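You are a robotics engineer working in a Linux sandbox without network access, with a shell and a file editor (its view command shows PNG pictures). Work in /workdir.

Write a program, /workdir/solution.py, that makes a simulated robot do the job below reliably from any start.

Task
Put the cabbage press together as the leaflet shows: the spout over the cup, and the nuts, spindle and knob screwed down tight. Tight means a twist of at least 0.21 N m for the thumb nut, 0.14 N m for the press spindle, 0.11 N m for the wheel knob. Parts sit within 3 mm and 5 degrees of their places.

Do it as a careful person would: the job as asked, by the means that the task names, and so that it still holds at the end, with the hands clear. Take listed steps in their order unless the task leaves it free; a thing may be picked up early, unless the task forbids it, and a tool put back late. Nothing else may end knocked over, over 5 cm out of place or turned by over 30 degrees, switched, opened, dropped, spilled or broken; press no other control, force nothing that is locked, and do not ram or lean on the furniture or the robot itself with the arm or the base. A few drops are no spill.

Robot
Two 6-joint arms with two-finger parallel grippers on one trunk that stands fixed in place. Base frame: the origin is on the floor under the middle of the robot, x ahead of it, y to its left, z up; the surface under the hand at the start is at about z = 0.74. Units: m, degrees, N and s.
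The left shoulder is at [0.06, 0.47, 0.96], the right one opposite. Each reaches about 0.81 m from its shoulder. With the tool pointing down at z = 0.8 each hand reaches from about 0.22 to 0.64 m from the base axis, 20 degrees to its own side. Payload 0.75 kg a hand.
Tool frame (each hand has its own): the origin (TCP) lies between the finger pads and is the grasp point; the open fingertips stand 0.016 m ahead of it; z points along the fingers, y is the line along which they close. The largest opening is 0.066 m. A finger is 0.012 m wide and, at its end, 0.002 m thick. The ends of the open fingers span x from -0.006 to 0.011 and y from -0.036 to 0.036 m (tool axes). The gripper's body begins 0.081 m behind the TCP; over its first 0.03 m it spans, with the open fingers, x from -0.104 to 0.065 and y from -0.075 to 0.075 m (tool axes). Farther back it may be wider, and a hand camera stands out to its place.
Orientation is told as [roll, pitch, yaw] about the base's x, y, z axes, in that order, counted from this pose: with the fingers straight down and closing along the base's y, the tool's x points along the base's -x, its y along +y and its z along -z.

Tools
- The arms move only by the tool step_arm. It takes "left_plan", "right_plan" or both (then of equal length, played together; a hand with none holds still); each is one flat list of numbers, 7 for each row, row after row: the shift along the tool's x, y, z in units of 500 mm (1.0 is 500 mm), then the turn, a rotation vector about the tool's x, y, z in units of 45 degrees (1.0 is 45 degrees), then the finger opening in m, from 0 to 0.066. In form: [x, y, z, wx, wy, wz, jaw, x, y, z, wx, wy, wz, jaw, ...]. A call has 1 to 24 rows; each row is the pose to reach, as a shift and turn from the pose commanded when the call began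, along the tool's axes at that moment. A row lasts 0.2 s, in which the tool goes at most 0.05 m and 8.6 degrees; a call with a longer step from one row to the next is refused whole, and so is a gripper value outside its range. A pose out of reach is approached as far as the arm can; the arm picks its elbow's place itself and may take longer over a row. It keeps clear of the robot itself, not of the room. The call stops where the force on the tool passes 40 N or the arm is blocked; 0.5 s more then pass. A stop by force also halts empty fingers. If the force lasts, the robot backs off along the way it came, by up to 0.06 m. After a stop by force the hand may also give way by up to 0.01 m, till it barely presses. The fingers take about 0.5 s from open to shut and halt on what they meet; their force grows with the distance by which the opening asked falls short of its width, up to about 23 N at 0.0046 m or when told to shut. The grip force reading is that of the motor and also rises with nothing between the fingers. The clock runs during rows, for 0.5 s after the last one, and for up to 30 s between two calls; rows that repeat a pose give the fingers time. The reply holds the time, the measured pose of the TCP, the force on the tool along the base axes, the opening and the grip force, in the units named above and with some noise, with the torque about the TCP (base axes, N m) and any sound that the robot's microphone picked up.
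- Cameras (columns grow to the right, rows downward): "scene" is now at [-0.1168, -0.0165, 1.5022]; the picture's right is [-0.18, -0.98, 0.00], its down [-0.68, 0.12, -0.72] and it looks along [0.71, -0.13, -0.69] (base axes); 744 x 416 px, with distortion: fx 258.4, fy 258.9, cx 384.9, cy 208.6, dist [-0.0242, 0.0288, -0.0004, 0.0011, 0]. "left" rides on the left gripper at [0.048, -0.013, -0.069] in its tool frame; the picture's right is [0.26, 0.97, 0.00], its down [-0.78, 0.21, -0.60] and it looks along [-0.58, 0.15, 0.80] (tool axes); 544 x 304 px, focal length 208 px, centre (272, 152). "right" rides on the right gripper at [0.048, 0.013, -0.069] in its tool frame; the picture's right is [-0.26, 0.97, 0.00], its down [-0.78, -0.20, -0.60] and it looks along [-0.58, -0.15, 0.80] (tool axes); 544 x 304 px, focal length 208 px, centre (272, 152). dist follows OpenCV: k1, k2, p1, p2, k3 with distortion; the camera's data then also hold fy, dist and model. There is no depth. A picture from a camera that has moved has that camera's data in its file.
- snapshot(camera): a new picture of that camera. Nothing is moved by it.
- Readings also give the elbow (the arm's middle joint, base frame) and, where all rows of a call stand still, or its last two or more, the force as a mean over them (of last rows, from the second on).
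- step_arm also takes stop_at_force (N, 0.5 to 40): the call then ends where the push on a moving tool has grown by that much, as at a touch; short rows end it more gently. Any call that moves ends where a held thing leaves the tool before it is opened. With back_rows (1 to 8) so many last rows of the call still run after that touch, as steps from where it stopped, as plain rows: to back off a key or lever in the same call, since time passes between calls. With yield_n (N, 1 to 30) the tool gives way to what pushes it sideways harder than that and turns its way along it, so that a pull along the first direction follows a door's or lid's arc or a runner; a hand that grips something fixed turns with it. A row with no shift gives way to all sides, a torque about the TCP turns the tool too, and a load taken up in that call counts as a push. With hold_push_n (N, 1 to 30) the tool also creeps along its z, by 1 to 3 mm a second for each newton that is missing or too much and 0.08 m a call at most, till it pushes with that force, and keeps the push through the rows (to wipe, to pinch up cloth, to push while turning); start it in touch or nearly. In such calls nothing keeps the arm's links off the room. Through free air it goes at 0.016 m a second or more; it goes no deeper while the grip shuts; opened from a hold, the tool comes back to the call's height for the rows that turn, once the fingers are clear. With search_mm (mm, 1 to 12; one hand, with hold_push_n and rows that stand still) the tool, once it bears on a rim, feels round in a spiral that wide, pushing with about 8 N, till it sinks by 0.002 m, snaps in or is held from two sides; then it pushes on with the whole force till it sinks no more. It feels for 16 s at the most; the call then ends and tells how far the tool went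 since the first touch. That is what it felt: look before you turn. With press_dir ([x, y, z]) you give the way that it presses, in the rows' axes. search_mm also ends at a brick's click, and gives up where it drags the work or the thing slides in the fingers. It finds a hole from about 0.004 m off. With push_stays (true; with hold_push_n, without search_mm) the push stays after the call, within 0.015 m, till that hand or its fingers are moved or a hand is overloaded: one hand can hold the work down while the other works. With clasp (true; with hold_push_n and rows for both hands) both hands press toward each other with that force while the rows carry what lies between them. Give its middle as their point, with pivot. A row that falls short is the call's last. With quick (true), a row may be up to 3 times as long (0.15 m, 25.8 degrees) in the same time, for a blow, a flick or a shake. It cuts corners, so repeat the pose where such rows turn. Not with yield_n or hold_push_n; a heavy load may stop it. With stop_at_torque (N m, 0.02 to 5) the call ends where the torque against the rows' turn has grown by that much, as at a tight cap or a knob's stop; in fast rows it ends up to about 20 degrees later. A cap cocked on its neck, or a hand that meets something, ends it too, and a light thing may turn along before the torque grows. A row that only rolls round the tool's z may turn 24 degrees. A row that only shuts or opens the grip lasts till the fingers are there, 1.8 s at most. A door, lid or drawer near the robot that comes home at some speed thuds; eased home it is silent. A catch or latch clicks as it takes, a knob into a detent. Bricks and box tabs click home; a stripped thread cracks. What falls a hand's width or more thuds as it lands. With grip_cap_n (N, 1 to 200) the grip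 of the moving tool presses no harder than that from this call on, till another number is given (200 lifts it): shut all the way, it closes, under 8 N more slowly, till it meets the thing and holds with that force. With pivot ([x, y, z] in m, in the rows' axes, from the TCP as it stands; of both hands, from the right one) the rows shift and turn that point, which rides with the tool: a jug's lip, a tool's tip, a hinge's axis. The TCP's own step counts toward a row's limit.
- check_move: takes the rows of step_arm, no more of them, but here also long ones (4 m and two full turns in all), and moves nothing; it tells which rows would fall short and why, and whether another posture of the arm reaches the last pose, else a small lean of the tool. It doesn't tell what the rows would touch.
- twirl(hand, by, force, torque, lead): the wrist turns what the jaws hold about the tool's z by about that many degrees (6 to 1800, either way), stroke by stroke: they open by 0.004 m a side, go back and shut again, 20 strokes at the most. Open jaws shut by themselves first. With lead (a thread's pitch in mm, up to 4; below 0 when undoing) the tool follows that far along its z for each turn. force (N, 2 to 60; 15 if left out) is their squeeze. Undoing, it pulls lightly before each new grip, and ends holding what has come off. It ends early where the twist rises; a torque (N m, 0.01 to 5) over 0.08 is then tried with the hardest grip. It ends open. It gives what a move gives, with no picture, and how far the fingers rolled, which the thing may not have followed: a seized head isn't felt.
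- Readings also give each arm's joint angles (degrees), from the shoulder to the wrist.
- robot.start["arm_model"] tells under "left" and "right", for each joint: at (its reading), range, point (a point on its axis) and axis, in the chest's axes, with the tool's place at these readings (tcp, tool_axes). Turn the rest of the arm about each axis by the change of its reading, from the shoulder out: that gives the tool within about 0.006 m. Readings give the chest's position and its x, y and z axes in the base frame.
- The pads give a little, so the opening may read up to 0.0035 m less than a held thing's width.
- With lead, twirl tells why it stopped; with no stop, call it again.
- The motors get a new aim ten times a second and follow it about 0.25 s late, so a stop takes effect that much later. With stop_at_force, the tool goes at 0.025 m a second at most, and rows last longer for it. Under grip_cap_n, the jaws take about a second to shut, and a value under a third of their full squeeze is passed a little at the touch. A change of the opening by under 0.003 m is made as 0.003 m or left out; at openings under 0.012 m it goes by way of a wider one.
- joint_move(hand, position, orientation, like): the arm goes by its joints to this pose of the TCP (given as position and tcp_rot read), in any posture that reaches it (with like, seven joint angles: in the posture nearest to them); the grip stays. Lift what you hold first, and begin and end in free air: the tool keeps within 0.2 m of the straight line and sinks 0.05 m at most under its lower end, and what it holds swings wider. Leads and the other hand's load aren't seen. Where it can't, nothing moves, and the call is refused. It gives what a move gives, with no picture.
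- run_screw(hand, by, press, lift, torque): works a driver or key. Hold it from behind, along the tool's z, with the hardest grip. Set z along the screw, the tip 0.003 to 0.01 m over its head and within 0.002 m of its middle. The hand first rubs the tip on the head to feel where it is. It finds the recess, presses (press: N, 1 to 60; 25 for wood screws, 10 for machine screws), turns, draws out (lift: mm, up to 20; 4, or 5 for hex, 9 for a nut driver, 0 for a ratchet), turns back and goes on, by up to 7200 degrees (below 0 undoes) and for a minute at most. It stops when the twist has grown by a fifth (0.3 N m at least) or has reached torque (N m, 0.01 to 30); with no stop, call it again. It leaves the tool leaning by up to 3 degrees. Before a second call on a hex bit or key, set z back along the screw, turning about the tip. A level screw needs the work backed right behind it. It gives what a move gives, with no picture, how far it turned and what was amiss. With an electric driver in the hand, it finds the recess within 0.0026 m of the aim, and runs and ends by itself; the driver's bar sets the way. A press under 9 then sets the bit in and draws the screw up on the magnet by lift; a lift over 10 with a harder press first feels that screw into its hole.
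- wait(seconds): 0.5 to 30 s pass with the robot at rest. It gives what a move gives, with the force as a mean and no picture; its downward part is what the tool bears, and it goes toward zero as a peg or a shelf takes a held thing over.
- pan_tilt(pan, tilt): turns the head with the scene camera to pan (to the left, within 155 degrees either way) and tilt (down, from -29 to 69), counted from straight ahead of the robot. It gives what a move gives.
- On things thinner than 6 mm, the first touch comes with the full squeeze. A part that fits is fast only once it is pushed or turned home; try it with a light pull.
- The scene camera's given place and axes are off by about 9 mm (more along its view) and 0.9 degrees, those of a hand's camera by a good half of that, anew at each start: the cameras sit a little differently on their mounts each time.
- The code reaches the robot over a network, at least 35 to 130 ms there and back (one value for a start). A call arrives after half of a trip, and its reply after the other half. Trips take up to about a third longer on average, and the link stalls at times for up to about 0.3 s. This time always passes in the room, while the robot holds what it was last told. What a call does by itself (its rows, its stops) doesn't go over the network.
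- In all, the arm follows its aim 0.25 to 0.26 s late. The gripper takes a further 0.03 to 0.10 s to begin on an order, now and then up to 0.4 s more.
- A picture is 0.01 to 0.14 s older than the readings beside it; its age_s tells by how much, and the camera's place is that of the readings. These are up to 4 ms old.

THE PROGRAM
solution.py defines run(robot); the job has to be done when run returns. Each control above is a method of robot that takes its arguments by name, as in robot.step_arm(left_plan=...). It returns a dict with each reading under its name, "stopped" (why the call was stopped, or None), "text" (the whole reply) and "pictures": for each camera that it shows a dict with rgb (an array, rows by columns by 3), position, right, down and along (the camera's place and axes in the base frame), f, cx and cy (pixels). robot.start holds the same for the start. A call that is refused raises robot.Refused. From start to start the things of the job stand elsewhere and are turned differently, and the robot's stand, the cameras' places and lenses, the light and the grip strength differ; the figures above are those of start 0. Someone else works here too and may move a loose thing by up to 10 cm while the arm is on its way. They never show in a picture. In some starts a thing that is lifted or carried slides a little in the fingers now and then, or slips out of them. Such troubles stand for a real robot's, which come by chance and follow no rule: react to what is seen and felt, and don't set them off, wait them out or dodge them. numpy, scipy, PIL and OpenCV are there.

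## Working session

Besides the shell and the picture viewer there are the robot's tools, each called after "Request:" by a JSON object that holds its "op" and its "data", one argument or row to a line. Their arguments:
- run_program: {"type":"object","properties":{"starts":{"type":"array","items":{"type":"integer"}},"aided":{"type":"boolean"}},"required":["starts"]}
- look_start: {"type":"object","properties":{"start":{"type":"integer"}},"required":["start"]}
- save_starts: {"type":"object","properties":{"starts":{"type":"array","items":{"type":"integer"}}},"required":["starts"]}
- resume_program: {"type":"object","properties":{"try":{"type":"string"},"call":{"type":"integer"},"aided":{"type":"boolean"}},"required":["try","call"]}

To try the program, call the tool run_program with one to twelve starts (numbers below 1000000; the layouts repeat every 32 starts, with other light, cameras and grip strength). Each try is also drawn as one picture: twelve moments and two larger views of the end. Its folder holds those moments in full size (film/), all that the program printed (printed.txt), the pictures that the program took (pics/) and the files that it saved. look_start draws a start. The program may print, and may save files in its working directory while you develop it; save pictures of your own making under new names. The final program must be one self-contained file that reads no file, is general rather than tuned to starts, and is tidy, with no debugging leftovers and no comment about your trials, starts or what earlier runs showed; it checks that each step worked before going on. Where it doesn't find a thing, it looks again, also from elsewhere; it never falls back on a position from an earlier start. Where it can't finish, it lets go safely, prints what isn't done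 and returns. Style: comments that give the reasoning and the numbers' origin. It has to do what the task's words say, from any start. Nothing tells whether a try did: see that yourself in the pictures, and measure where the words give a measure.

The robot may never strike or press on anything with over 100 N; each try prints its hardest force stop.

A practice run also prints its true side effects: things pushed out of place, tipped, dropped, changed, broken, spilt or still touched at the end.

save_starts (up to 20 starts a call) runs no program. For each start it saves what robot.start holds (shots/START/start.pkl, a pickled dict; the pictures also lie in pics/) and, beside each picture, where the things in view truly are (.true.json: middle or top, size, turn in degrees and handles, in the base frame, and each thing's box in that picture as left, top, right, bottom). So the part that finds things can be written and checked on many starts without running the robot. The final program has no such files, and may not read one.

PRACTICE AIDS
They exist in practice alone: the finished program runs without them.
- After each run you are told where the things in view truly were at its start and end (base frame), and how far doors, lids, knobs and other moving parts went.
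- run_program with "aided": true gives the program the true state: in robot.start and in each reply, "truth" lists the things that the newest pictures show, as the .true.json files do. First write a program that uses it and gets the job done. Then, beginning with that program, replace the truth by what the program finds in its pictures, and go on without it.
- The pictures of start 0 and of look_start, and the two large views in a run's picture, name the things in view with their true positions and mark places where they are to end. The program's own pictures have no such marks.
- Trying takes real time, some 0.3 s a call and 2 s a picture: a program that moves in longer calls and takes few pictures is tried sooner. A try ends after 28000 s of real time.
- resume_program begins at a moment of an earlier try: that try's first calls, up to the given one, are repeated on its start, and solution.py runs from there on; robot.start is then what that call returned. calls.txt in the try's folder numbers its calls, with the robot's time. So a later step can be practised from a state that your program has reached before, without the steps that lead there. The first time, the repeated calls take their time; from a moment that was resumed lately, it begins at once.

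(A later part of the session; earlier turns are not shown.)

```bash
cd /workdir; cat src/a_geometry.py src/b_chain.py src/c_pictures.py src/d_shapes.py
```

```text
from collections import namedtuple

import cv2
import numpy as np
from scipy.ndimage import map_coordinates
from scipy.spatial import cKDTree
from scipy.spatial.transform import Rotation

# ----------------------------------------------------------------------------
# Geometry. Lengths are in m, a pose is a 4 x 4 matrix in the robot's base frame.
# ----------------------------------------------------------------------------

MM = 0.001
DEG = np.pi / 180
EX, EY, EZ = np.eye(3)
TABLE = 0.74                             # height of the work surface, from the task


def unit(v):
    return v / (np.linalg.norm(v, axis=-1, keepdims=True) + 1e-12)


def size(v):
    return float(np.linalg.norm(v))


def wrap(angle):
    return (angle + np.pi) % (2 * np.pi) - np.pi


def turn(vector):
    """The rotation matrix of a rotation vector."""
    return cv2.Rodrigues(np.asarray(vector, float))[0]


def turn_of(matrix):
    return Rotation.from_matrix(matrix[:3, :3]).as_rotvec()


def pose(place=(0, 0, 0), axes=np.eye(3)):
    T = np.zeros(np.broadcast_shapes(np.shape(place)[:-1], np.shape(axes)[:-2]) + (4, 4))
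    T[..., :3, :3], T[..., :3, 3], T[..., 3, 3] = axes, place, 1
    return T


def inverse(T):
    return pose(-T[:3, :3].T @ T[:3, 3], T[:3, :3].T)


def carry(T, points):
    return np.asarray(points) @ T[:3, :3].T + T[:3, 3]


def nudged(T, step):
    """T shifted by step[:3] and turned by step[3:] about its own origin, in outer axes."""
    return pose(T[:3, 3] + step[:3], turn(step[3:]) @ T[:3, :3])


def shifted(T, shift):
    return pose(T[..., :3, 3] + shift, T[..., :3, :3])


def step_between(A, B):
    """The step for which nudged(A, step) is B."""
    return np.r_[B[:3, 3] - A[:3, 3], turn_of(B[:3, :3] @ A[:3, :3].T)]


def passed_on(A, B):
    """The matrix that turns a nudge of pose A into that of pose B, which is fixed to it."""
    M = np.eye(6)
    M[:3, 3:] = np.cross(np.eye(3), B[:3, 3] - A[:3, 3]).T
    return M


def both(R):
    """The matrix that turns both halves of a nudge into other axes."""
    return np.kron(np.eye(2), R)


def doubt(shift, tilt):
    """The covariance of a nudge, from its deviations in mm and degrees."""
    return np.diag(np.r_[np.ones(3) * shift * MM, np.ones(3) * tilt * DEG] ** 2)


def standing(x, y, yaw=0.0, z=TABLE):
    return pose((x, y, z), turn(yaw * EZ))


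def yaw_of(T):
    return np.arctan2(T[1, 0], T[0, 0])


def lean_of(T):
    return np.arccos(np.clip(T[2, 2], -1, 1))


def slab(start, way, low, high):
    """The stretch of each ray that lies between two parallel planes."""
    way = np.where(np.abs(way) < 1e-9, 1e-9, way)
    a, b = (low - start) / way, (high - start) / way
    return np.minimum(a, b), np.maximum(a, b)


class Round:
    """A cylinder, cone or tube about its z axis; the measures are given in mm.

    edges names the outlines that show well in pictures: t top rim, b bottom rim,
    i and j top and bottom rim of the bore, s the two flanks.
    """

    def __init__(self, stuff, radius, z0, z1, edges='tbs', bore=0, top=None, at=(0, 0), axes=np.eye(3)):
        self.stuff, self.edges = stuff, edges
        self.r0, self.r1, self.bore = radius * MM, (top or radius) * MM, bore * MM
        self.z0, self.z1 = z0 * MM, z1 * MM
        self.frame = pose(np.r_[at, 0, 0][:3] * MM, axes)

    def outline(self, eye, spacing):
        """Points on the edges and flanks as seen from eye, each with its tangent."""
        rims = dict(t=(self.r1, self.z1), b=(self.r0, self.z0), i=(self.bore, self.z1), j=(self.bore, self.z0))
        for kind in self.edges:
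            if kind in rims:
                r, z = rims[kind]
                a = np.linspace(0, 2 * np.pi, int(np.clip(2 * np.pi * r / spacing, 12, 90)), endpoint=False)
                yield np.c_[r * np.cos(a), r * np.sin(a), z + 0 * a], np.c_[-np.sin(a), np.cos(a), 0 * a]
                continue
            slope = (self.r1 - self.r0) / (self.z1 - self.z0)
            ratio = (self.r0 + slope * (eye[2] - self.z0)) / (size(eye[:2]) + 1e-9)
            if abs(ratio) < 1:
                n = int(np.clip((self.z1 - self.z0) / spacing, 3, 40))
                z = self.z0 + (np.arange(n) + 0.5) / n * (self.z1 - self.z0)
                for a in np.arctan2(eye[1], eye[0]) + np.array([1, -1]) * np.arccos(ratio):
                    out = np.array([np.cos(a), np.sin(a), 0])
                    yield (np.outer(self.r0 + slope * (z - self.z0), out) + np.outer(z, EZ),
                           np.tile(unit(slope * out + EZ), (n, 1)))

    def cast(self, eye, rays):
        """How far each ray goes till it meets the solid, and the number of the face met."""
        def within(r, slope):
            r_eye, r_way = r + slope * (eye[2] - self.z0), slope * rays[:, 2]
            a = np.maximum(rays[:, 0] ** 2 + rays[:, 1] ** 2 - r_way ** 2, 1e-9)
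            b = rays[:, :2] @ eye[:2] - r_eye * r_way
            d = b * b - a * (eye[:2] @ eye[:2] - r_eye ** 2)
            root = np.sqrt(np.abs(d))
            return np.where(d > 0, (-b - root) / a, np.inf), np.where(d > 0, (-b + root) / a, -np.inf)

        near, far = slab(eye[2], rays[:, 2], self.z0, self.z1)
        enter, leave = within(self.r0, (self.r1 - self.r0) / (self.z1 - self.z0))
        face, near, far = (enter > near).astype(int), np.maximum(near, enter), np.minimum(far, leave)
        if self.bore:
            enter, leave = within(self.bore, 0)
            hollow = (near > enter) & (near < leave)
            face, near = np.where(hollow, 2, face), np.where(hollow, leave, near)
        return np.where((near < far) & (near > 0), near, np.inf), face

    def distance(self, points):
        r = np.hypot(points[..., 0], points[..., 1])
        across = np.maximum(r - max(self.r0, self.r1), self.bore - r if self.bore else -1)
        along = np.maximum(self.z0 - points[..., 2], points[..., 2] - self.z1)
        return np.hypot(np.maximum(across, 0), np.maximum(along, 0)) + np.minimum(np.maximum(across, along), 0)


class Block:
    """A box, given in mm; edges as for Round, with s for the upright ones."""

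    def __init__(self, stuff, xs, ys, zs, edges='tbs', axes=np.eye(3)):
        self.stuff, self.edges, self.frame = stuff, edges, pose(axes=axes)
        self.low, self.high = np.array([xs, ys, zs]).T * MM

    def outline(self, eye, spacing):
        (x0, y0, z0), (x1, y1, z1) = self.low, self.high
        ring = [(x0, y0), (x1, y0), (x1, y1), (x0, y1)]
        for a, b in zip(ring, ring[1:] + ring[:1]):
            lines = dict(t=((*a, z1), (*b, z1)), b=((*a, z0), (*b, z0)), s=((*a, z0), (*a, z1)))
            for p, q in (np.array(lines[kind]) for kind in self.edges):
                n = int(np.clip(size(q - p) / spacing, 2, 40))
                yield p + np.outer((np.arange(n) + 1) / (n + 1), q - p), np.tile(unit(q - p), (n, 1))

    def cast(self, eye, rays):
        near, far = slab(eye, rays, self.low, self.high)
        face, near, far = near.argmax(1), near.max(1), far.min(1)
        return np.where((near < far) & (near > 0), near, np.inf), face

    def distance(self, points):
        out = np.maximum(self.low - points, points - self.high)
        return np.linalg.norm(np.maximum(out, 0), axis=-1) + np.minimum(out.max(-1), 0)


class Wedge:
    """The solid between two level rectangles, each given as (x0, x1, y0, y1, z) in mm."""

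    def __init__(self, stuff, foot, tip, edges=True):
        self.stuff, self.frame = stuff, np.eye(4)
        foot, tip = (np.array([(x0, y0, z), (x1, y0, z), (x1, y1, z), (x0, y1, z)]) * MM
                     for x0, x1, y0, y1, z in (foot, tip))
        self.lines = [*zip(foot, tip), *zip(tip, np.roll(tip, 1, 0))] if edges else []
        self.normals = np.vstack([unit(np.cross(np.roll(foot, -1, 0) - foot, tip - foot)), -EZ, EZ])
        self.levels = (self.normals * np.vstack([foot, foot[0], tip[0]])).sum(1)
        self.corners = foot, tip

    def outline(self, eye, spacing):
        for p, q in self.lines:
            n = int(np.clip(size(q - p) / spacing, 1, 25))
            yield p + np.outer((np.arange(n) + 1) / (n + 1), q - p), np.tile(unit(q - p), (n, 1))

    def cast(self, eye, rays):
        closing = rays @ self.normals.T
        way = (self.levels - self.normals @ eye) / np.where(np.abs(closing) < 1e-9, 1e-9, closing)
        enter, far = np.where(closing < 0, way, -np.inf), np.where(closing >= 0, way, np.inf).min(1)
        near = enter.max(1)
        return np.where((near < far) & (near > 0), near, np.inf), enter.argmax(1)

    def distance(self, points):
        return (points @ self.normals.T - self.levels).max(-1)
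from rec import note, note_call, note_picture, note_fit, note_aim, checkpoint, truth_of  #dev
from a_geometry import *

# ----------------------------------------------------------------------------
# The arms' kinematics, as robot.start["arm_model"] gives them. Joints, in radians:
# waist, shoulder, elbow, forearm roll, wrist pitch, wrist roll. All functions take
# one posture or an array of them.
# ----------------------------------------------------------------------------

HANDS = ('left', 'right')
OTHER = dict(left='right', right='left')
SHOULDER = dict(left=np.array([0.06, 0.47, 0.96]), right=np.array([0.06, -0.47, 0.96]))
UPPER_ARM, FOREARM, HAND = np.array([0.0595, 0, 0.3]), 0.3, 0.1997
REACH = size(UPPER_ARM) + FOREARM                                  # shoulder to wrist, stretched
# Inside the joints' ranges by more than their offsets; the wrist stays bent one way, so it never flips.
JOINT_LOW = np.array([-120, -60, 0, -85, 17, -166]) * DEG
JOINT_HIGH = np.array([120, 67, 150, 85, 120, 166]) * DEG
FINGERS_DOWN = np.diag([-1.0, 1.0, -1.0])


def about(axis, angles):
    """Rotation matrices about the x, y or z axis (0, 1, 2)."""
    c, s = np.cos(angles), np.sin(angles)
    i, j = (axis + 1) % 3, (axis + 2) % 3
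    R = np.zeros(np.shape(angles) + (3, 3))
    R[..., axis, axis], R[..., i, i], R[..., j, j], R[..., j, i], R[..., i, j] = 1, c, c, s, -s
    return R


def aimed(heading, tilt, roll=0.0):
    """Tool axes with the fingers tilted from straight down toward a heading."""
    return about(2, heading) @ about(1, -np.asarray(tilt)) @ FINGERS_DOWN @ about(2, roll)


def heading_to(hand, point):
    return np.arctan2(*(point - SHOULDER[hand])[1::-1])


def links(hand, q):
    """The poses of upper arm, forearm, rolled forearm, wrist and tool."""
    waist = about(2, q[..., 0])
    upper, fore = waist @ about(1, q[..., 1]), waist @ about(1, q[..., 1] + q[..., 2])
    rolled = fore @ about(2, q[..., 3])
    bent = rolled @ about(1, q[..., 4])
    elbow = SHOULDER[hand] + upper @ UPPER_ARM
    wrist = elbow + FOREARM * fore[..., 2]
    return (pose(SHOULDER[hand], upper), pose(elbow, fore), pose(wrist, rolled), pose(wrist, bent),
            pose(wrist + HAND * bent[..., 2], bent @ about(2, q[..., 5])))


def tool_at(hand, q):
    return links(hand, q)[-1]


def joints_for(hand, T):
    """The joints for a tool pose, and the reach that is left over (below 0: out of reach or range)."""
    wrist = T[..., :3, 3] - HAND * T[..., :3, 2] - SHOULDER[hand]
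    far, upper, crook = np.linalg.norm(wrist, axis=-1), size(UPPER_ARM), np.arctan2(*UPPER_ARM[::2])
    bend = np.arccos(np.clip((far ** 2 - upper ** 2 - FOREARM ** 2) / (2 * upper * FOREARM), -1, 1))
    waist = np.arctan2(wrist[..., 1], wrist[..., 0])
    rise = (np.arctan2(np.hypot(wrist[..., 0], wrist[..., 1]), wrist[..., 2])
            - np.arctan2(FOREARM * np.sin(bend), upper + FOREARM * np.cos(bend)))
    M = np.swapaxes(about(2, waist) @ about(1, rise + bend), -1, -2) @ T[..., :3, :3]
    q = np.stack([waist, rise - crook, bend + crook, np.arctan2(M[..., 1, 2], M[..., 0, 2]),
                  np.arccos(np.clip(M[..., 2, 2], -1, 1)), np.arctan2(M[..., 2, 1], -M[..., 2, 0])], -1)
    inside = np.minimum(q - JOINT_LOW, JOINT_HIGH - q).min(-1)
    return q, np.where(inside > 0, REACH - far, np.minimum(inside, REACH - far))


def jacobian(hand, q):
    """The tool's nudge for a small turn of each joint."""
    upper, fore, rolled, bent, tool = links(hand, q)
    axes = np.array([EZ, upper[:3, 1], fore[:3, 1], fore[:3, 2], rolled[:3, 1], bent[:3, 2]])
    levers = tool[:3, 3] - np.array([T[:3, 3] for T in (upper, upper, fore, fore, bent, bent)])
    return np.vstack([np.cross(axes, levers).T, axes.T])


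def read_pose(reading, hand):
    axes = Rotation.from_euler('xyz', reading[hand + '_tcp_rot'], degrees=True).as_matrix() @ FINGERS_DOWN
    return pose(reading[hand + '_position'], axes)
from a_geometry import *

# ----------------------------------------------------------------------------
# Pictures: finding the edges that a part's model foretells.
# ----------------------------------------------------------------------------

# Tint of each stuff as (red - green, yellow - blue) over brightness, with the table as grey.
TINT = dict(green=(-0.12, 0.05), red=(0.30, 0.15), brass=(0.09, 0.30), wood=(0.08, 0.14))
# Which of two grey stuffs is the brighter, where that does not depend on reflections.
SHADE = dict(black=-1, finger=-1, hole=-1, table=0, green=0, red=0, brass=0, wood=0)


def tint_of(rgb):
    r, g, b = np.moveaxis(rgb, -1, 0)
    return np.stack([r - g, (r + g) / 2 - b], -1) / (r + g + b + 0.1)[..., None]


class Picture:
    """One camera picture with its lens model."""

    def __init__(self, shot, balance=(1, 1, 1)):
        self.rgb = (shot['rgb'] * np.asarray(balance) / 255).astype(np.float32)
        self.focal = np.array([shot['f'], shot.get('fy', shot['f'])])
        self.centre = np.array([shot['cx'], shot['cy']]) - 0.5      # pixel centres are whole numbers
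        self.dist = np.array(shot.get('dist', np.zeros(5)), float)
        self.extent = np.array(self.rgb.shape[1::-1])
        u, _, v = np.linalg.svd(np.array([shot['right'], shot['down'], shot['along']]).T)
        self.told = pose(shot['position'], u @ v)
        self.maps = {}

    def pixels(self, points):
        """Where points, given in the camera's axes, show."""
        xy = np.clip(points[..., :2] / np.maximum(points[..., 2:], 1e-3), -3, 3)
        if self.dist.any():
            k1, k2, p1, p2, k3 = self.dist
            x, y = xy[..., :1], xy[..., 1:]
            rr = x * x + y * y
            xy = xy * (1 + rr * (k1 + rr * (k2 + rr * k3))) + np.concatenate(
                [2 * p1 * x * y + p2 * (rr + 2 * x * x), p1 * (rr + 2 * y * y) + 2 * p2 * x * y], -1)
        return xy * self.focal + self.centre

    def rays(self, pixels):
        """Unit rays through pixels, in the camera's axes."""
        xy = (pixels - self.centre) / self.focal
        for _ in range(6 if self.dist.any() else 0):
            xy = xy + 0.8 * (pixels - self.pixels(np.c_[xy, np.ones(len(xy))])) / self.focal
        return unit(np.c_[xy, np.ones(len(xy))])

    def inside(self, pixels, border=3):
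        return np.all((pixels > border) & (pixels < self.extent - 1 - border), -1)

    def sample(self, pixels, image=None):
        image = self.rgb if image is None else image
        return np.stack([map_coordinates(image[..., k], [pixels[..., 1], pixels[..., 0]], order=1, mode='nearest')
                         for k in range(image.shape[2])], -1)

    def slopes(self, blur):
        """Gradients along x and y of the two tints and of log brightness, at one scale."""
        if blur not in self.maps:
            soft = cv2.GaussianBlur(self.rgb, (0, 0), 0.7)
            layers = cv2.GaussianBlur(np.dstack([tint_of(soft), np.log(soft.mean(2) + 0.06)]), (0, 0), blur)
            gain = 2.5 * np.hypot(blur, 1.0)                       # a step of 1 then peaks at about 1
            self.maps[blur] = np.concatenate([np.gradient(layers, axis=a) for a in (1, 0)], -1) * gain
        return self.maps[blur]


def first_hits(solids, eye, rays):
    """For each ray the distance to the nearest of the (solid, pose) pairs, its index and face."""
    depth, which, face = np.full(len(rays), np.inf), np.full(len(rays), -1), np.zeros(len(rays), int)
    for k, (solid, T) in enumerate(solids):
        d, f = solid.cast(carry(inverse(T), eye), rays @ T[:3, :3])
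        nearer = d < depth
        depth[nearer], which[nearer], face[nearer] = d[nearer], k, f[nearer]
    return depth, which, face


class Edges:
    """The visible edge points of some solids, and what should lie on their two sides."""

    def __init__(self, picture, camera, own, others=(), spacing=5.0):
        self.picture, eye, to_camera = picture, camera[:3, 3], inverse(camera)
        points, tangents, lines, owners = [np.zeros((0, 3))], [np.zeros((0, 3))], [], []
        for k, (solid, T) in enumerate(own):
            step = spacing * max(size(T[:3, 3] - eye), 0.06) / picture.focal[0]
            for p, t in solid.outline(carry(inverse(T), eye), step):
                lines += [len(points)] * len(p)
                owners += [k] * len(p)
                points.append(carry(T, p))
                tangents.append(t @ T[:3, :3].T)
        points, tangents = np.vstack(points), np.vstack(tangents)
        local = carry(to_camera, points)
        at = picture.pixels(local)
        along = picture.pixels(carry(to_camera, points + 1e-4 * tangents)) - at
        # Lines seen nearly end-on are thinned out, so that the points lie evenly in the picture.
        gone = np.cumsum(np.minimum(np.linalg.norm(np.diff(at, axis=0, prepend=at[:1]), axis=1), spacing)) // (0.8 * spacing)
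        keep = (local[:, 2] > 0.015) & picture.inside(at) & (np.diff(gone, prepend=-1) > 0)
        points, at, normal = points[keep], at[keep], unit(along[keep])[:, ::-1] * [1, -1]
        lines, owners = np.array(lines, int)[keep], np.array(owners, int)[keep]

        # An edge shows if nothing hides it and the rays just beside it meet different faces.
        solids, reach = [*own, *others], np.linalg.norm(points - eye, axis=1)
        rays = picture.rays(np.vstack([at, at - normal, at + normal, at - 3 * normal, at + 3 * normal]))
        depth, which, face = (a.reshape(5, -1) for a in first_hits(solids, eye, rays @ camera[:3, :3].T))
        flank = np.array([k < len(own) and isinstance(s, Round) for k, (s, _) in enumerate(solids)] + [False])
        grazing = (which[1] != which[2]) & flank[which[0]] & (which[0] == owners) & (face[0] == 1)
        seen = depth[0] > reach - np.where(grazing, 4 * MM, 1.5 * MM)
        seen &= (which[1] != which[2]) | (face[1] != face[2])
        seen &= (which[1] == owners) | (which[2] == owners)
        seen &= np.all((which < len(own)) | (depth > reach - 3 * MM), 0)
        stuffs = np.array([s.stuff for s, _ in solids] + ['table'], object)[which[1:3]]
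        bored = np.array([0 < getattr(s, 'bore', 0) < 7 * MM for s, _ in solids] + [False])
        stuffs[bored[which[1:3]] & (face[1:3] == 2)] = 'hole'
        self.points, self.at, self.normal = points[seen], at[seen], normal[seen]
        self.lines, self.owners = lines[seen], owners[seen]
        sides = list(zip(*stuffs[:, seen]))
        self.tint = np.array([np.subtract(TINT.get(b, (0, 0)), TINT.get(a, (0, 0))) * ('hole' not in (a, b))
                              for a, b in sides]).reshape(-1, 2)
        self.shade = np.array([SHADE[b] - SHADE[a] if a in SHADE and b in SHADE else 0 for a, b in sides])
        self.tinted = np.linalg.norm(self.tint, axis=1) > 0.05
        # Bare steel mirrors what is round it, so its upright faces often show no edge.
        mirror = (stuffs == 'steel') & (face[1:3] > 0)
        self.clear = np.where(mirror.any(0), 0.5, 1.0)[seen]

    def __len__(self):
        return len(self.points)

    def agreement(self, tint, shade):
        """From 0 to 1: how well steps in tint and log brightness suit each edge. Last axis: the edges."""
        by_tint = np.tanh(np.maximum((tint * unit(self.tint)).sum(-1), 0) / 0.06)
        by_shade = np.tanh(np.where(self.shade == 0, np.abs(shade), np.maximum(shade * self.shade, 0)) / 0.25)
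        return np.where(self.tinted, by_tint, np.maximum(by_shade, 0.7 * np.tanh(
            np.linalg.norm(tint, axis=-1) / 0.1) * (self.shade == 0)))

    def support(self, pixels, blur):
        """Mean agreement of the edges for many trial places at once (trials x edges x 2)."""
        u = np.clip(np.rint(pixels).astype(int), 0, self.picture.extent - 1)
        g = self.picture.slopes(blur)[u[..., 1], u[..., 0]]
        across = g[..., :3] * self.normal[:, :1] + g[..., 3:] * self.normal[:, 1:]
        along = g[..., :3] * self.normal[:, 1:] - g[..., 3:] * self.normal[:, :1]
        across = np.sign(across) * np.maximum(np.abs(across) - np.abs(along), 0)
        weight = np.where(self.tinted, 1.0, 0.6)
        return self.agreement(across[..., :2], across[..., 2]) @ weight / weight.sum()

    def measure(self, spread):
        """For each edge point, where the picture's edge lies along the normal (px) and how surely."""
        n = int(np.ceil(2.5 * spread + 2.5)) * 2
        offsets = np.arange(-n, n + 1) / 2
        line = self.at + offsets[:, None, None] * self.normal
        aside = self.normal[:, ::-1] * [1, -1]
        colour = sum(self.picture.sample(line + k * aside) for k in (-1, 0, 1)) / 3
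        steep = np.linalg.norm(colour[4:-2] - colour[2:-4], axis=-1)
        before, after = colour[:-6], colour[6:]
        sure = self.agreement(tint_of(after) - tint_of(before),
                              np.log((after.mean(-1) + 0.06) / (before.mean(-1) + 0.06)))
        sure = (sure * np.tanh(steep / 0.04))[1:-1] * (steep[1:-1] >= steep[:-2]) * (steep[1:-1] > steep[2:])
        bend = np.minimum(steep[:-2] - 2 * steep[1:-1] + steep[2:], -1e-6)
        place = offsets[4:-4, None] + np.clip((steep[:-2] - steep[2:]) / bend / 4, -0.5, 0.5)
        best = (sure * np.exp(-0.5 * (place / spread) ** 2)).argmax(0), np.arange(len(self))
        return place[best], sure[best]

    def motion(self, camera, origin):
        """How the pixels move (edges x 2 x 6) as the solids are nudged about origin."""
        to_camera = inverse(camera)
        flow = np.stack([self.picture.pixels(carry(to_camera, self.points + 1e-5 * e)) - self.at
                         for e in np.eye(3)], -1) / 1e-5
        return np.concatenate([flow, np.cross((self.points - origin)[:, None], flow)], -1)


def sweep(edges, motion, covariance, random):
    """The likeliest nudge of the solids, by ever narrower clouds of trials drawn from covariance."""
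    values, vectors = np.linalg.eigh(covariance)
    root = vectors * np.sqrt(np.maximum(values, 0))
    flow = motion @ root
    mean, cloud = np.zeros(6), np.eye(6) * 1.3
    for count in (2500, 800, 600, 400, 400):
        width = np.sqrt(((flow @ cloud) ** 2).sum((1, 2)).mean())
        blur = 4 if width > 14 else 2 if width > 4 else 1
        trials = mean + np.r_[np.zeros((1, 6)), random.normal(size=(count, 6))] @ cloud.T
        score = edges.support(edges.at + np.einsum('eij,tj->tei', flow, trials), blur)
        elite = trials[np.argsort(0.004 * (trials ** 2).sum(1) - score)[:max(count // 80, 10)]]
        mean = elite[0]
        cloud = np.linalg.cholesky(0.5 * np.cov(elite.T) + 0.08 * cloud @ cloud.T)
    return root @ mean
from b_chain import *
from c_pictures import *

# ----------------------------------------------------------------------------
# Shapes, in mm, as measured in close-up pictures. A part's origin is the middle of its
# foot, with z up as it sits in the press.
# ----------------------------------------------------------------------------

ROD_Y, RING_X = 85, -78                  # from the pedestal's axis, with x away from the robot
ALONG_X = about(1, np.pi / 2)
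SHAPES = dict(
    base=[Block('green', (-111.5, 59.3), (-104.4, 104.4), (3, 12.4)),
          Round('green', 45.3, 12.4, 45.6, top=40),
          Round('steel', 27.3, 12.4, 17.9, 'ti', bore=24.1, at=(RING_X, 0)),
          *[Round('steel', 3.6, 12.4, 152, 's', at=(0, y)) for y in (-ROD_Y, ROD_Y)],
          *[Round('steel', 3.3, 152, 167, 'ts', at=(0, y)) for y in (-ROD_Y, ROD_Y)]],
    cup=[Round('white', 22.5, 1, 26, 'tis', bore=20.1, top=23.7), Round('white', 20.1, 0, 3, '')],
    pan=[Round('steel', 60, 3, 30, 'tis', bore=57.4), Round('steel', 57.4, 0, 8, ''),
         Round('steel', 42.4, 8, 13.3, 't'), Round('steel', 4, 60, 79, 'ts', at=(0, 0, 8), axes=ALONG_X)],
    basket=[Round('wood', 48.3, 1, 62, 'tijs', bore=43.6)],
    plunger=[Round('wood', 42.1, 1, 8.7), Round('steel', 10.3, 8.7, 65, 'ts')],
    sleeve=[Round('steel', 9.9, 0, 121, 'tbis', bore=4.6)],
    beam=[Block('green', (-103, 103), (-15.9, 15.9), (0.5, 16)),
          *[Round('hole', r, 15.9, 16.05, 't', at=(x, 0)) for x, r in ((-ROD_Y, 3.9), (0, 6.3), (ROD_Y, 3.9))]],
    nut=[Round('brass', 14.6, 4.9, 15, 'tbsi', bore=4.5), Round('brass', 9, 0, 4.9, '')],
    spindle=[Round('steel', 6, 0, 33, 'bs'), Round('brass', 14, 33, 50), Round('steel', 4, 50, 82, 'ts')],
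    wheel=[Round('red', 45.8, 2.6, 10.1, 'tbijs', bore=37.8), Round('red', 11.9, 0, 14, 'ti', bore=4.2),
           *[Round('red', 3.2, 12, 38, 's', at=(0, 0, 6.5), axes=about(2, a * DEG) @ ALONG_X) for a in (0, 120, 240)]],
    knob=[Round('black', 12.6, 0.5, 17.9), Round('black', 12.6, 17.9, 23, 'ts', top=7.9)],
    board=[Block('wood', (-84.7, 84.7), (-29.6, 29.6), (0, 11.3)), Round('wood', 14, 11.3, 36, 'ti', bore=7.1, at=(55, 0))],
    leaflet=[Wedge('paper', (0, 193, -210, 210, 0), (96, 97, -210, 210, 265))])


BY_WALL = ('pan', 'basket', 'wheel')       # too wide for the fingers, so held by the wall or rim


def kind_of(name):
    return name.split()[0]


def finger(side):
    """One finger of the shut gripper: its tapered end, whose edges show well, and its root."""
    def level(x0, x1, inner, outer, z):
        return (x0, x1, *sorted((side * inner, side * outer)), z)
    return [Wedge('finger', level(-15.4, 16.6, 3.8, 19.9, -25), level(-1.35, 8.95, 0, 0.1, 15.5)),
            Wedge('finger', level(-27, 35, 6, 25, -58), level(-16, 19, 3.8, 21, -25), edges=False),
            Wedge('finger', level(-22, 28, 6, 26, -81), level(-27, 35, 6, 25, -58), edges=False)]


FINGERS = {side: finger(side) for side in (1, -1)}
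RAIL = Block('black', (-25, 25), (-75, 75), (-102, -81), '')
MOTOR = Block('black', (-28, 28), (-32, 32), (-165, -102), '')
CAMERA = Block('black', (25, 65), (-28, 28), (-98, -66), '')
BRACKET = Block('black', (-104, -25), (-24, 24), (-150, -81), '')
WRIST, LOWER_ARM, UPPER = Round('black', 38, -30, 60, ''), Round('black', 38, -300, 0, ''), Round('black', 45, 0, 300, '')
PLATFORM = Block('black', (-300, 175), (-700, 700), (500, 835), '')      # what the arms stand on


def finger_balls():
    """Balls that fill the +y finger, with its pad; a row is x, y, z and radius."""
    zs = (-75, -58, -40, -25, -14, -5, 2, 7, 11, 14.5)
    low, high = np.interp(zs, (-58, -25, 0, 16), (-27, -16, -7, -6)), np.interp(zs, (-58, -25, 16), (35, 19, 9.5))
    inner, outer = np.interp(zs, (-58, -25, -5), (6, 3.8, 0)), np.interp(zs, (-58, -25, 16), (26, 20.5, 2))
    return np.array([(x, (a + b) / 2, z, (b - a) / 2) for z, x0, x1, a, b in zip(zs, low, high, inner, outer)
                     for x in np.linspace(x0 + (b - a) / 2, x1 - (b - a) / 2, 4)]) * MM


def block_balls(block, radius):
    grid = [np.linspace(a + 0.7 * radius, b - 0.7 * radius, max(round((b - a) / (1.5 * radius)), 1))
            for a, b in zip(block.low, block.high)]
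    return np.array([(x, y, z, radius) for x in grid[0] for y in grid[1] for z in grid[2]])


def skin_balls(kind, pitch=11 * MM):
    """Balls that cover a part's surface."""
    grid = np.stack(np.meshgrid(*[np.arange(-20, 26) * pitch] * 3), -1).reshape(-1, 3)
    off = np.min([solid.distance(carry(inverse(solid.frame), grid)) for solid in SHAPES[kind]], 0)
    near = np.abs(off) < 0.5 * pitch
    return np.c_[grid[near], np.maximum(1 * MM - off[near], 0)]


FINGER_BALLS = finger_balls()
BODY_BALLS = np.vstack([block_balls(RAIL, 17 * MM), block_balls(MOTOR, 24 * MM),
                        block_balls(CAMERA, 16 * MM), block_balls(BRACKET, 19 * MM)])
SKIN = {kind: skin_balls(kind) for kind in SHAPES}
# The middle and radius of a ball round each part.
MIDDLE = {kind: (balls[:, :3].min(0) + balls[:, :3].max(0)) / 2 for kind, balls in SKIN.items()}
BOUND = {kind: np.linalg.norm(balls[:, :3] - MIDDLE[kind], axis=1).max() + 8 * MM for kind, balls in SKIN.items()}
```

```bash
cd /workdir; cat src/e_world.py src/f_sight.py src/g_room.py src/g2_plans.py
```

```text
from d_shapes import *

# ----------------------------------------------------------------------------
# What is known: one Kalman filter over the arms' errors, the cameras' mounts and the parts.
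# ----------------------------------------------------------------------------

# The tool lies some mm and some degrees off its reading; nearly all of that is a fixed
# offset of each joint. The rest, the slop, changes over about a hand's breadth of travel.
SLOP, SLOP_TRAVEL = doubt(0.6, 0.2), 0.15
MODEL_ERROR = doubt(0.15, 0.25)          # no picture places a part better than its shape is known


class World:
    """A tree of frames. Each has a pose in its parent's frame and six rows of the covariance."""

    def __init__(self, start):
        self.poses, self.parents, self.rows, self.cov = {}, {}, {}, np.zeros((0, 0))
        self.joints, self.offsets, self.slop, self.opening = {}, {}, {}, {}
        self.random = np.random.default_rng(0)
        for hand in HANDS:
            tool = read_pose(start, hand)
            self.joints[hand], self.offsets[hand], self.slop[hand] = joints_for(hand, tool)[0], np.zeros(6), np.zeros(6)
            back = np.linalg.inv(jacobian(hand, np.array([0, 20, 70, 0, 90, 0]) * DEG))
            self.reserve(hand + ' offsets', back @ doubt(4, 3) @ back.T + np.eye(6) * (0.4 * DEG) ** 2)
            self.reserve(hand, SLOP)
            self.add(hand + ' camera', inverse(tool) @ Picture(start['pictures'][hand]).told, doubt(4.5, 0.5), hand)
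        self.update(start)

    def reserve(self, name, cov):
        if name not in self.rows:
            self.rows[name] = slice(len(self.cov), len(self.cov) + 6)
            self.cov = np.pad(self.cov, (0, 6))
        rows = self.rows[name]
        self.cov[rows], self.cov[:, rows] = 0, 0
        self.cov[rows, rows] = cov

    def add(self, name, T, cov, parent=None):
        self.reserve(name, cov)
        self.poses[name], self.parents[name] = T, parent

    def update(self, reading):
        """Follow the arms' readings."""
        for hand in HANDS:
            tool, rows = read_pose(reading, hand), self.rows[hand]
            step = step_between(tool_at(hand, self.joints[hand]), tool)
            kept = np.exp(-(size(step[:3]) + 0.1 * size(step[3:])) / SLOP_TRAVEL)
            self.slop[hand] *= kept
            self.cov[rows] *= kept
            self.cov[:, rows] *= kept
            self.cov[rows, rows] += (1 - kept ** 2) * SLOP
            self.joints[hand], self.opening[hand] = joints_for(hand, tool)[0], reading[hand + '_gripper_width']

    def posture(self, hand):
        return self.joints[hand] + self.offsets[hand]

    def at(self, name):
        """The best guess of a frame's true pose."""
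        if name in HANDS:
            return nudged(tool_at(name, self.posture(name)), self.slop[name])
        return np.eye(4) if name is None else self.at(self.parents[name]) @ self.poses[name]

    def leverage(self, name):
        """How a frame is nudged by each of the filter's unknowns."""
        J = np.zeros((6, len(self.cov)))
        if name in HANDS:
            J[:, self.rows[name + ' offsets']], J[:, self.rows[name]] = jacobian(name, self.posture(name)), np.eye(6)
        elif name is not None:
            above = self.at(self.parents[name])
            J = passed_on(above, self.at(name)) @ self.leverage(self.parents[name])
            J[:, self.rows[name]] += both(above[:3, :3])
        return J

    def relative(self, name, other):
        """The same, as seen from another frame."""
        return self.leverage(name) - passed_on(self.at(other), self.at(name)) @ self.leverage(other)

    def spread(self, name, other=None):
        J = self.relative(name, other)
        return J @ self.cov @ J.T

    def attach(self, name, parent):
        """From now on the part rides with that parent."""
        change = np.eye(len(self.cov))
        change[self.rows[name]] = both(self.at(parent)[:3, :3].T) @ self.relative(name, parent)
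        self.cov = change @ self.cov @ change.T
        self.poses[name], self.parents[name] = inverse(self.at(parent)) @ self.at(name), parent

    def loosen(self, name, cov, step=np.zeros(6)):
        """The part has moved by about that step; both are in the base frame's axes."""
        inner = both(self.at(self.parents[name])[:3, :3].T)
        self.cov[self.rows[name], self.rows[name]] += inner @ cov @ inner.T
        self.poses[name] = nudged(self.poses[name], inner @ step)

    def absorb(self, J, weight, pull):
        """Take in a measurement of J @ unknowns, given by its weight matrix and weighted value."""
        gain = self.cov @ J.T @ np.linalg.inv(np.eye(len(J)) + weight @ J @ self.cov @ J.T)
        change = gain @ pull
        self.cov -= gain @ weight @ J @ self.cov
        self.cov = (self.cov + self.cov.T) / 2
        for hand in HANDS:
            self.offsets[hand] += change[self.rows[hand + ' offsets']]
            self.slop[hand] += change[self.rows[hand]]
        for name, T in self.poses.items():
            self.poses[name] = nudged(T, change[self.rows[name]])

    def assume(self, name, other, T, ways, deviations):
        """Contact tells that the part lies at pose T, seen from other, along the given nudges."""
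        ways, weight = np.atleast_2d(ways), np.diag(np.asarray(deviations, float) ** -2)
        self.absorb(ways @ self.relative(name, other), weight, weight @ ways @ step_between(self.at(name), T))

    def play(self, name, shift, tilt):
        """The covariance of a held part's slide in the fingers; the deviations are in the tool's axes."""
        pads = self.at(self.parents[name]) @ pose(0.008 * EZ)
        M = passed_on(pads, self.at(name)) @ both(pads[:3, :3])
        return M @ doubt(np.array(shift), np.array(tilt)) @ M.T

    def leeway(self, name):
        """How far a part may have got unnoticed."""
        if self.parents[name] in HANDS:
            return self.play(name, (3, 0.5, 3), (6 if kind_of(name) in BY_WALL else 0.5, 5, 3 if kind_of(name) in BY_WALL else 0.5))
        return doubt(np.array([5, 5, 0.3]), np.array([0.2, 0.2, 4]))

    def parts(self):
        return [name for name in self.poses if kind_of(name) in SHAPES]

    def held(self, hand):
        return next((name for name in self.parts() if self.parents[name] == hand), None)

    def solids(self, name, T=None):
        """(solid, pose) pairs of a part, or of a hand's fingers."""
        T = self.at(name) if T is None else T
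        if name in HANDS:
            return [(solid, T @ pose(side * EY * self.opening[name] / 2)) for side in FINGERS for solid in FINGERS[side]]
        return [(solid, T @ solid.frame) for solid in SHAPES[kind_of(name)]]

    def scenery(self, eye, name):
        """All else that may hide a thing or lie behind it."""
        pairs = [pair for other in [*self.parts(), *HANDS] if other != name for pair in self.solids(other)]
        for hand in HANDS:
            if self.parents[eye] != hand:
                upper, _, rolled, bent, tool = links(hand, self.posture(hand))
                pairs += [(UPPER, upper @ pose(axes=about(1, np.arctan2(*UPPER_ARM[::2])))), (LOWER_ARM, rolled),
                          (WRIST, bent), *[(block, tool) for block in (RAIL, MOTOR, CAMERA, BRACKET)]]
        return pairs + [(PLATFORM, np.eye(4))]
from e_world import *

# ----------------------------------------------------------------------------
# Fitting a known part to a picture.
# ----------------------------------------------------------------------------


class Fit:
    """A part's shape fitted to one picture, starting from where the filter expects it."""

    def __init__(self, world, eye, picture, name, extra=np.zeros((6, 6))):
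        self.world, self.eye, self.picture, self.name = world, eye, picture, name
        self.camera, self.expected = world.at(eye), world.at(name)
        self.prior = world.spread(name, eye) + MODEL_ERROR + extra
        self.others = world.scenery(eye, name)
        self.step, self.quality, self.count = np.zeros(6), 0.0, 0

    def edges(self, spacing):
        T = nudged(self.expected, self.step)
        edges = Edges(self.picture, self.camera, self.world.solids(self.name, T), self.others, spacing)
        return edges, edges.motion(self.camera, T[:3, 3])

    def run(self):
        prior = self.prior
        for _ in range(3):
            edges, motion = self.edges(6)
            if len(edges) < 10:
                return self
            across = np.einsum('ei,eij->ej', edges.normal, motion)
            blur = np.sqrt(np.mean(np.einsum('ei,ij,ej->e', across, prior, across)))
            if blur < 1.6:
                break
            self.step += sweep(edges, motion, prior, self.world.random)
            prior = prior * min(0.1, (3 / blur) ** 2)
        for spreads in ((2.5, 2.0), (1.5, 1.2, 1.0)):
            edges, motion = self.edges(3)
            if len(edges) < 15:
                return self
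            across, built = np.einsum('ei,eij->ej', edges.normal, motion), self.step.copy()
            base = edges.at
            for spread in spreads:
                edges.at = base + motion @ (self.step - built)
                off, sure = edges.measure(spread)
                weight = sure / (1 + (off / (0.6 * spread)) ** 2) ** 2
                self.weight = across.T @ (across * weight[:, None]) / 0.8 ** 2
                self.pull = across.T @ (weight * off) / 0.8 ** 2 + self.weight @ self.step
                self.step = self.prior @ np.linalg.solve(np.eye(6) + self.weight @ self.prior, self.pull)
        self.shown = edges, off, weight
        self.quality, self.count = float((sure * np.exp(-off ** 2 / 2)).sum() / edges.clear.sum()), len(edges)
        self.surprise = float(self.step @ np.linalg.solve(self.prior, self.step))
        return self

    def absorb(self):
        damp = np.linalg.inv(np.eye(6) + self.weight @ MODEL_ERROR)
        self.world.absorb(self.world.relative(self.name, self.eye), damp @ self.weight, damp @ self.pull)
from f_sight import *

# ----------------------------------------------------------------------------
# Room to move: the arms and what they carry are clouds of balls, the rest are solids.
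# ----------------------------------------------------------------------------


def moved(T, balls):
    """Balls carried by one pose or by many."""
    centres = balls[:, :3] @ np.swapaxes(T[..., :3, :3], -1, -2) + T[..., None, :3, 3]
    return np.concatenate([centres, np.broadcast_to(balls[:, 3:], centres.shape[:-1] + (1,))], -1)


def finger_cloud(opening):
    one = FINGER_BALLS + [0, opening / 2, 0, 0]
    return np.vstack([one, one * [1, -1, 1, 1]])


def arm_cloud(hand, q, opening, load=None):
    """The balls of an arm in one posture or many; load is more balls, in the tool's frame."""
    _, _, rolled, bent, tool = links(hand, q)
    forearm = np.array([(0, 0, -z, 0.045) for z in np.arange(0, 0.31, 0.05)])
    in_tool = [finger_cloud(opening), BODY_BALLS] + ([] if load is None else [load])
    return np.concatenate([moved(tool, np.vstack(in_tool)), moved(rolled, forearm),
                           moved(bent, np.array([(0, 0, 0.04, 0.042)]))], -2)


class Room:
    """The things that one arm has to keep clear of. poses overrides where parts are; None leaves one out."""

    GUARD = 0.014                        # the robot refuses to come this near to its own body
    FAR = 0.04                           # gaps wider than this are all the same

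    def __init__(self, world, hand=None, poses=None, other=None, floor=True):
        poses = {**{name: world.at(name) for name in world.parts() if world.parents[name] not in HANDS}, **(poses or {})}
        self.parts = [(name, T) for name, T in poses.items() if T is not None]
        self.hand, self.other, self.floor = hand, other, floor

    def gaps(self, balls):
        """The free space round each cloud of balls (... x balls x 4)."""
        flat = balls.reshape(-1, 4)
        points, gap = flat[:, :3], np.full(len(flat), self.FAR)
        if self.floor:
            gap = np.minimum(gap, np.minimum(points[:, 2] - TABLE, PLATFORM.distance(points) - self.GUARD) - flat[:, 3])
        for name, T in self.parts:
            kind = kind_of(name)
            near = np.flatnonzero(np.linalg.norm(points - carry(T, MIDDLE[kind]), axis=1) < BOUND[kind] + flat[:, 3] + self.FAR)
            if len(near):
                local = carry(inverse(T), points[near])
                off = np.min([solid.distance(carry(inverse(solid.frame), local)) for solid in SHAPES[kind]], 0)
                gap[near] = np.minimum(gap[near], off - flat[near, 3])
        if self.other is not None:
            apart = cKDTree(self.other[:, :3]).query(points, 6, distance_upper_bound=0.14)
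            radii = np.r_[self.other[:, 3], 0][apart[1]]
            gap = np.minimum(gap, (apart[0] - radii).min(1) - flat[:, 3])
        return gap.reshape(balls.shape[:-1]).min(-1)

    def around(self, T, opening, load=None):
        """The least free space round the arm at some tool poses."""
        return float(np.min(self.gaps(arm_cloud(self.hand, joints_for(self.hand, T)[0], opening, load))))
from g_room import *

# ----------------------------------------------------------------------------
# Choosing grips, and places to look from.
# ----------------------------------------------------------------------------

WIDE = 0.066
BACK_OFF = 0.04                          # the hand waits this far before a grip, and leaves as far after it
# How a part is gripped: width between the pads, distance of that spot from the part's axis, its
# heights with the best one first, and how far before the TCP it lies. The tips reach to 16.
HOLDS = dict(cup=(47, 0, (18,), 8), pan=(2.6, 58.7, (23.5,), 6), basket=(4.7, 46, (50,), 2),
             plunger=(20.6, 0, (54,), 5), sleeve=(19.8, 0, (104, 113, 90), 4), beam=(31.8, 0, (9,), 10),
             nut=(29, 0, (10,), 9), knob=(25.2, 0, (11,), 8), wheel=(8, 41.8, (7,), 11.5),
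             spindle=(28, 0, (41.5,), 9))


class Grips:
    """All ways to grip one kind of part, as tool poses in the part's frame."""

    def __init__(self, kind):
        width, radius, heights, ahead = HOLDS[kind]
        headings = np.arange(0, 360, 180 if kind == 'beam' else 15)
        shifts = (0, -15, 15, -30, 30) if kind == 'beam' else (0,)
        tilts = np.arange(-100, 101, 10) if radius == 0 else np.arange(-50, 51, 10)
        heading, self.tilt, level, shift = (a.ravel() for a in np.meshgrid(headings * DEG, tilts * DEG, range(len(heights)), shifts))
        axes = aimed(heading, self.tilt)
        sides = (1, -1) if radius else (0,)
        self.spot = np.vstack([(side * radius * axes[..., 1] + np.outer(np.take(heights, level), EZ) + np.outer(shift, EX)) * MM
                               for side in sides])
        axes, self.tilt = np.vstack([axes] * len(sides)), np.tile(self.tilt, len(sides))
        self.poses, self.width = pose(self.spot - ahead * MM * axes[..., 2], axes), width * MM
        # A spot beside the part's middle, or a tilt at a wall, lets the part swing in the fingers.
        self.cost = np.tile(0.2 * level + (shift / 25) ** 2, len(sides)) + (radius > 0) * (self.tilt / (30 * DEG)) ** 2
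        self.opening = min(self.width + 14 * MM, WIDE)


GRIPS = {kind: Grips(kind) for kind in HOLDS}


def backed_off(T, distance=BACK_OFF):
    """The tool drawn back from a grip, half along the fingers and half upward."""
    return shifted(T, distance * unit(EZ - T[..., :3, 2]))


def strain(hand, *poses):
    """How awkward the worst of these poses is; infinite where one is out of reach."""
    worst = 0
    for T in poses:
        q, spare = joints_for(hand, T)
        tilt = np.arccos(np.clip(-T[..., 2, 2], -1, 1))
        cost = ((tilt / (50 * DEG)) ** 2 + np.exp(-np.maximum(spare, 0) / 0.012) + 0.3 * (q[..., 3] / (60 * DEG)) ** 2
                + 0.15 * (q[..., 5] / np.pi) ** 2 + 0.5 * np.exp((JOINT_LOW[4] - q[..., 4]) / (10 * DEG)))
        worst = np.maximum(worst, np.where(spare > 4 * MM, cost, np.inf))
    return worst


class Stop:
    """One end of a move: where a part is taken up or set down, and how far straight up it goes from there."""

    def __init__(self, world, name, poses, rise, upright=False, elsewhere=None):
        self.name, self.poses, self.rise, self.upright = name, np.reshape(poses, (-1, 4, 4)), rise, upright
        self.world, self.elsewhere, self.known = world, elsewhere or {}, {}

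    def strains(self, hand, grips):
        """For each of the part's poses and each grip."""
        T = self.poses[:, None] @ grips
        cost = strain(hand, T, backed_off(T), shifted(T, self.rise * EZ))
        return np.where(T[..., 2, 2] < -0.9999, cost, np.inf) if self.upright else cost

    def crowding(self, hand, k, grip):
        """How tight it is for the hand there; infinite where it would touch something."""
        T = self.poses[k] @ grip
        key = hand, np.round(T, 4).tobytes()
            grips = GRIPS[kind_of(self.name)]
            way = np.array([T, backed_off(T, 0.3 * BACK_OFF), backed_off(T)])
            own = Room(self.world, hand, {**dict.fromkeys(self.world.parts()), self.name: self.poses[k]})
            gap = own.around(way, grips.opening)
            if gap > 0:
                room = Room(self.world, hand, {**self.elsewhere, self.name: None}, floor=False)
                gap = min(room.around(way, grips.opening), room.around(shifted(T, np.outer((0.5, 1), self.rise * EZ)), grips.width))
            self.known[key] = 2 * np.exp(-gap / (4 * MM)) if gap > 0.5 * MM else np.inf


Move = namedtuple('Move', 'cost hand grip goal')


def best_move(source, target, hands=HANDS, grips=None):
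    """The best hand and grip to bring a part from one stop to the other, or None."""
    table = GRIPS[kind_of(source.name)]
    poses, extra = (table.poses, table.cost) if grips is None else (np.array(grips), np.zeros(len(grips)))
    options = []
    for hand in hands:
        first = source.strains(hand, poses)[0] + extra
        usable = np.flatnonzero(np.isfinite(first))
        total = first[usable] + target.strains(hand, poses[usable])
        options += [(total[k, j], hand, usable[j], k) for k, j in np.argwhere(np.isfinite(total))]
    best = None
    for cost, hand, j, k in sorted(options):
        if best and cost > best.cost - 0.15:
            break
        cost += source.crowding(hand, 0, poses[j])
        cost += target.crowding(hand, k, poses[j]) if np.isfinite(cost) else 0
        if cost < (best.cost if best else np.inf):
            best = Move(cost, hand, poses[j], target.poses[k])
    return best


def viewpoints(world, hand, point, far, slant, heading=None):
    """Tool poses that show a point from about that far and that slant off the vertical, best first."""
    turns = np.meshgrid(heading_to(hand, point) + np.arange(-80, 81, 20) * DEG, np.arange(-40, 61, 10) * DEG,
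                        np.array([0, -50, 50, -100, 100, -150, 150]) * DEG, far * np.array([0.85, 1, 1.2, 1.5, 1.9]))
    around, tilt, roll, distance = (a.ravel() for a in turns)
    axes, camera = aimed(around, tilt, roll), world.poses[hand + ' camera']
    sight = axes @ camera[:3, :3] @ unit(np.array([0, -0.38, 1]))        # above the fingers in the picture
    T = pose(point - distance[:, None] * sight - axes @ camera[:3, 3], axes)
    q = joints_for(hand, T)[0]
    cost = (0.5 * strain(hand, T) + ((np.arccos(-sight[:, 2]) - slant) / (20 * DEG)) ** 2 + 6 * np.log(distance / far) ** 2
            + 0.2 * np.abs(q - world.posture(hand)).max(1))
    if heading is not None:
        cost += (wrap(np.arctan2(sight[:, 1], sight[:, 0]) - heading) / (35 * DEG)) ** 2
    return T[np.argsort(cost)[:np.isfinite(cost).sum()]]
```

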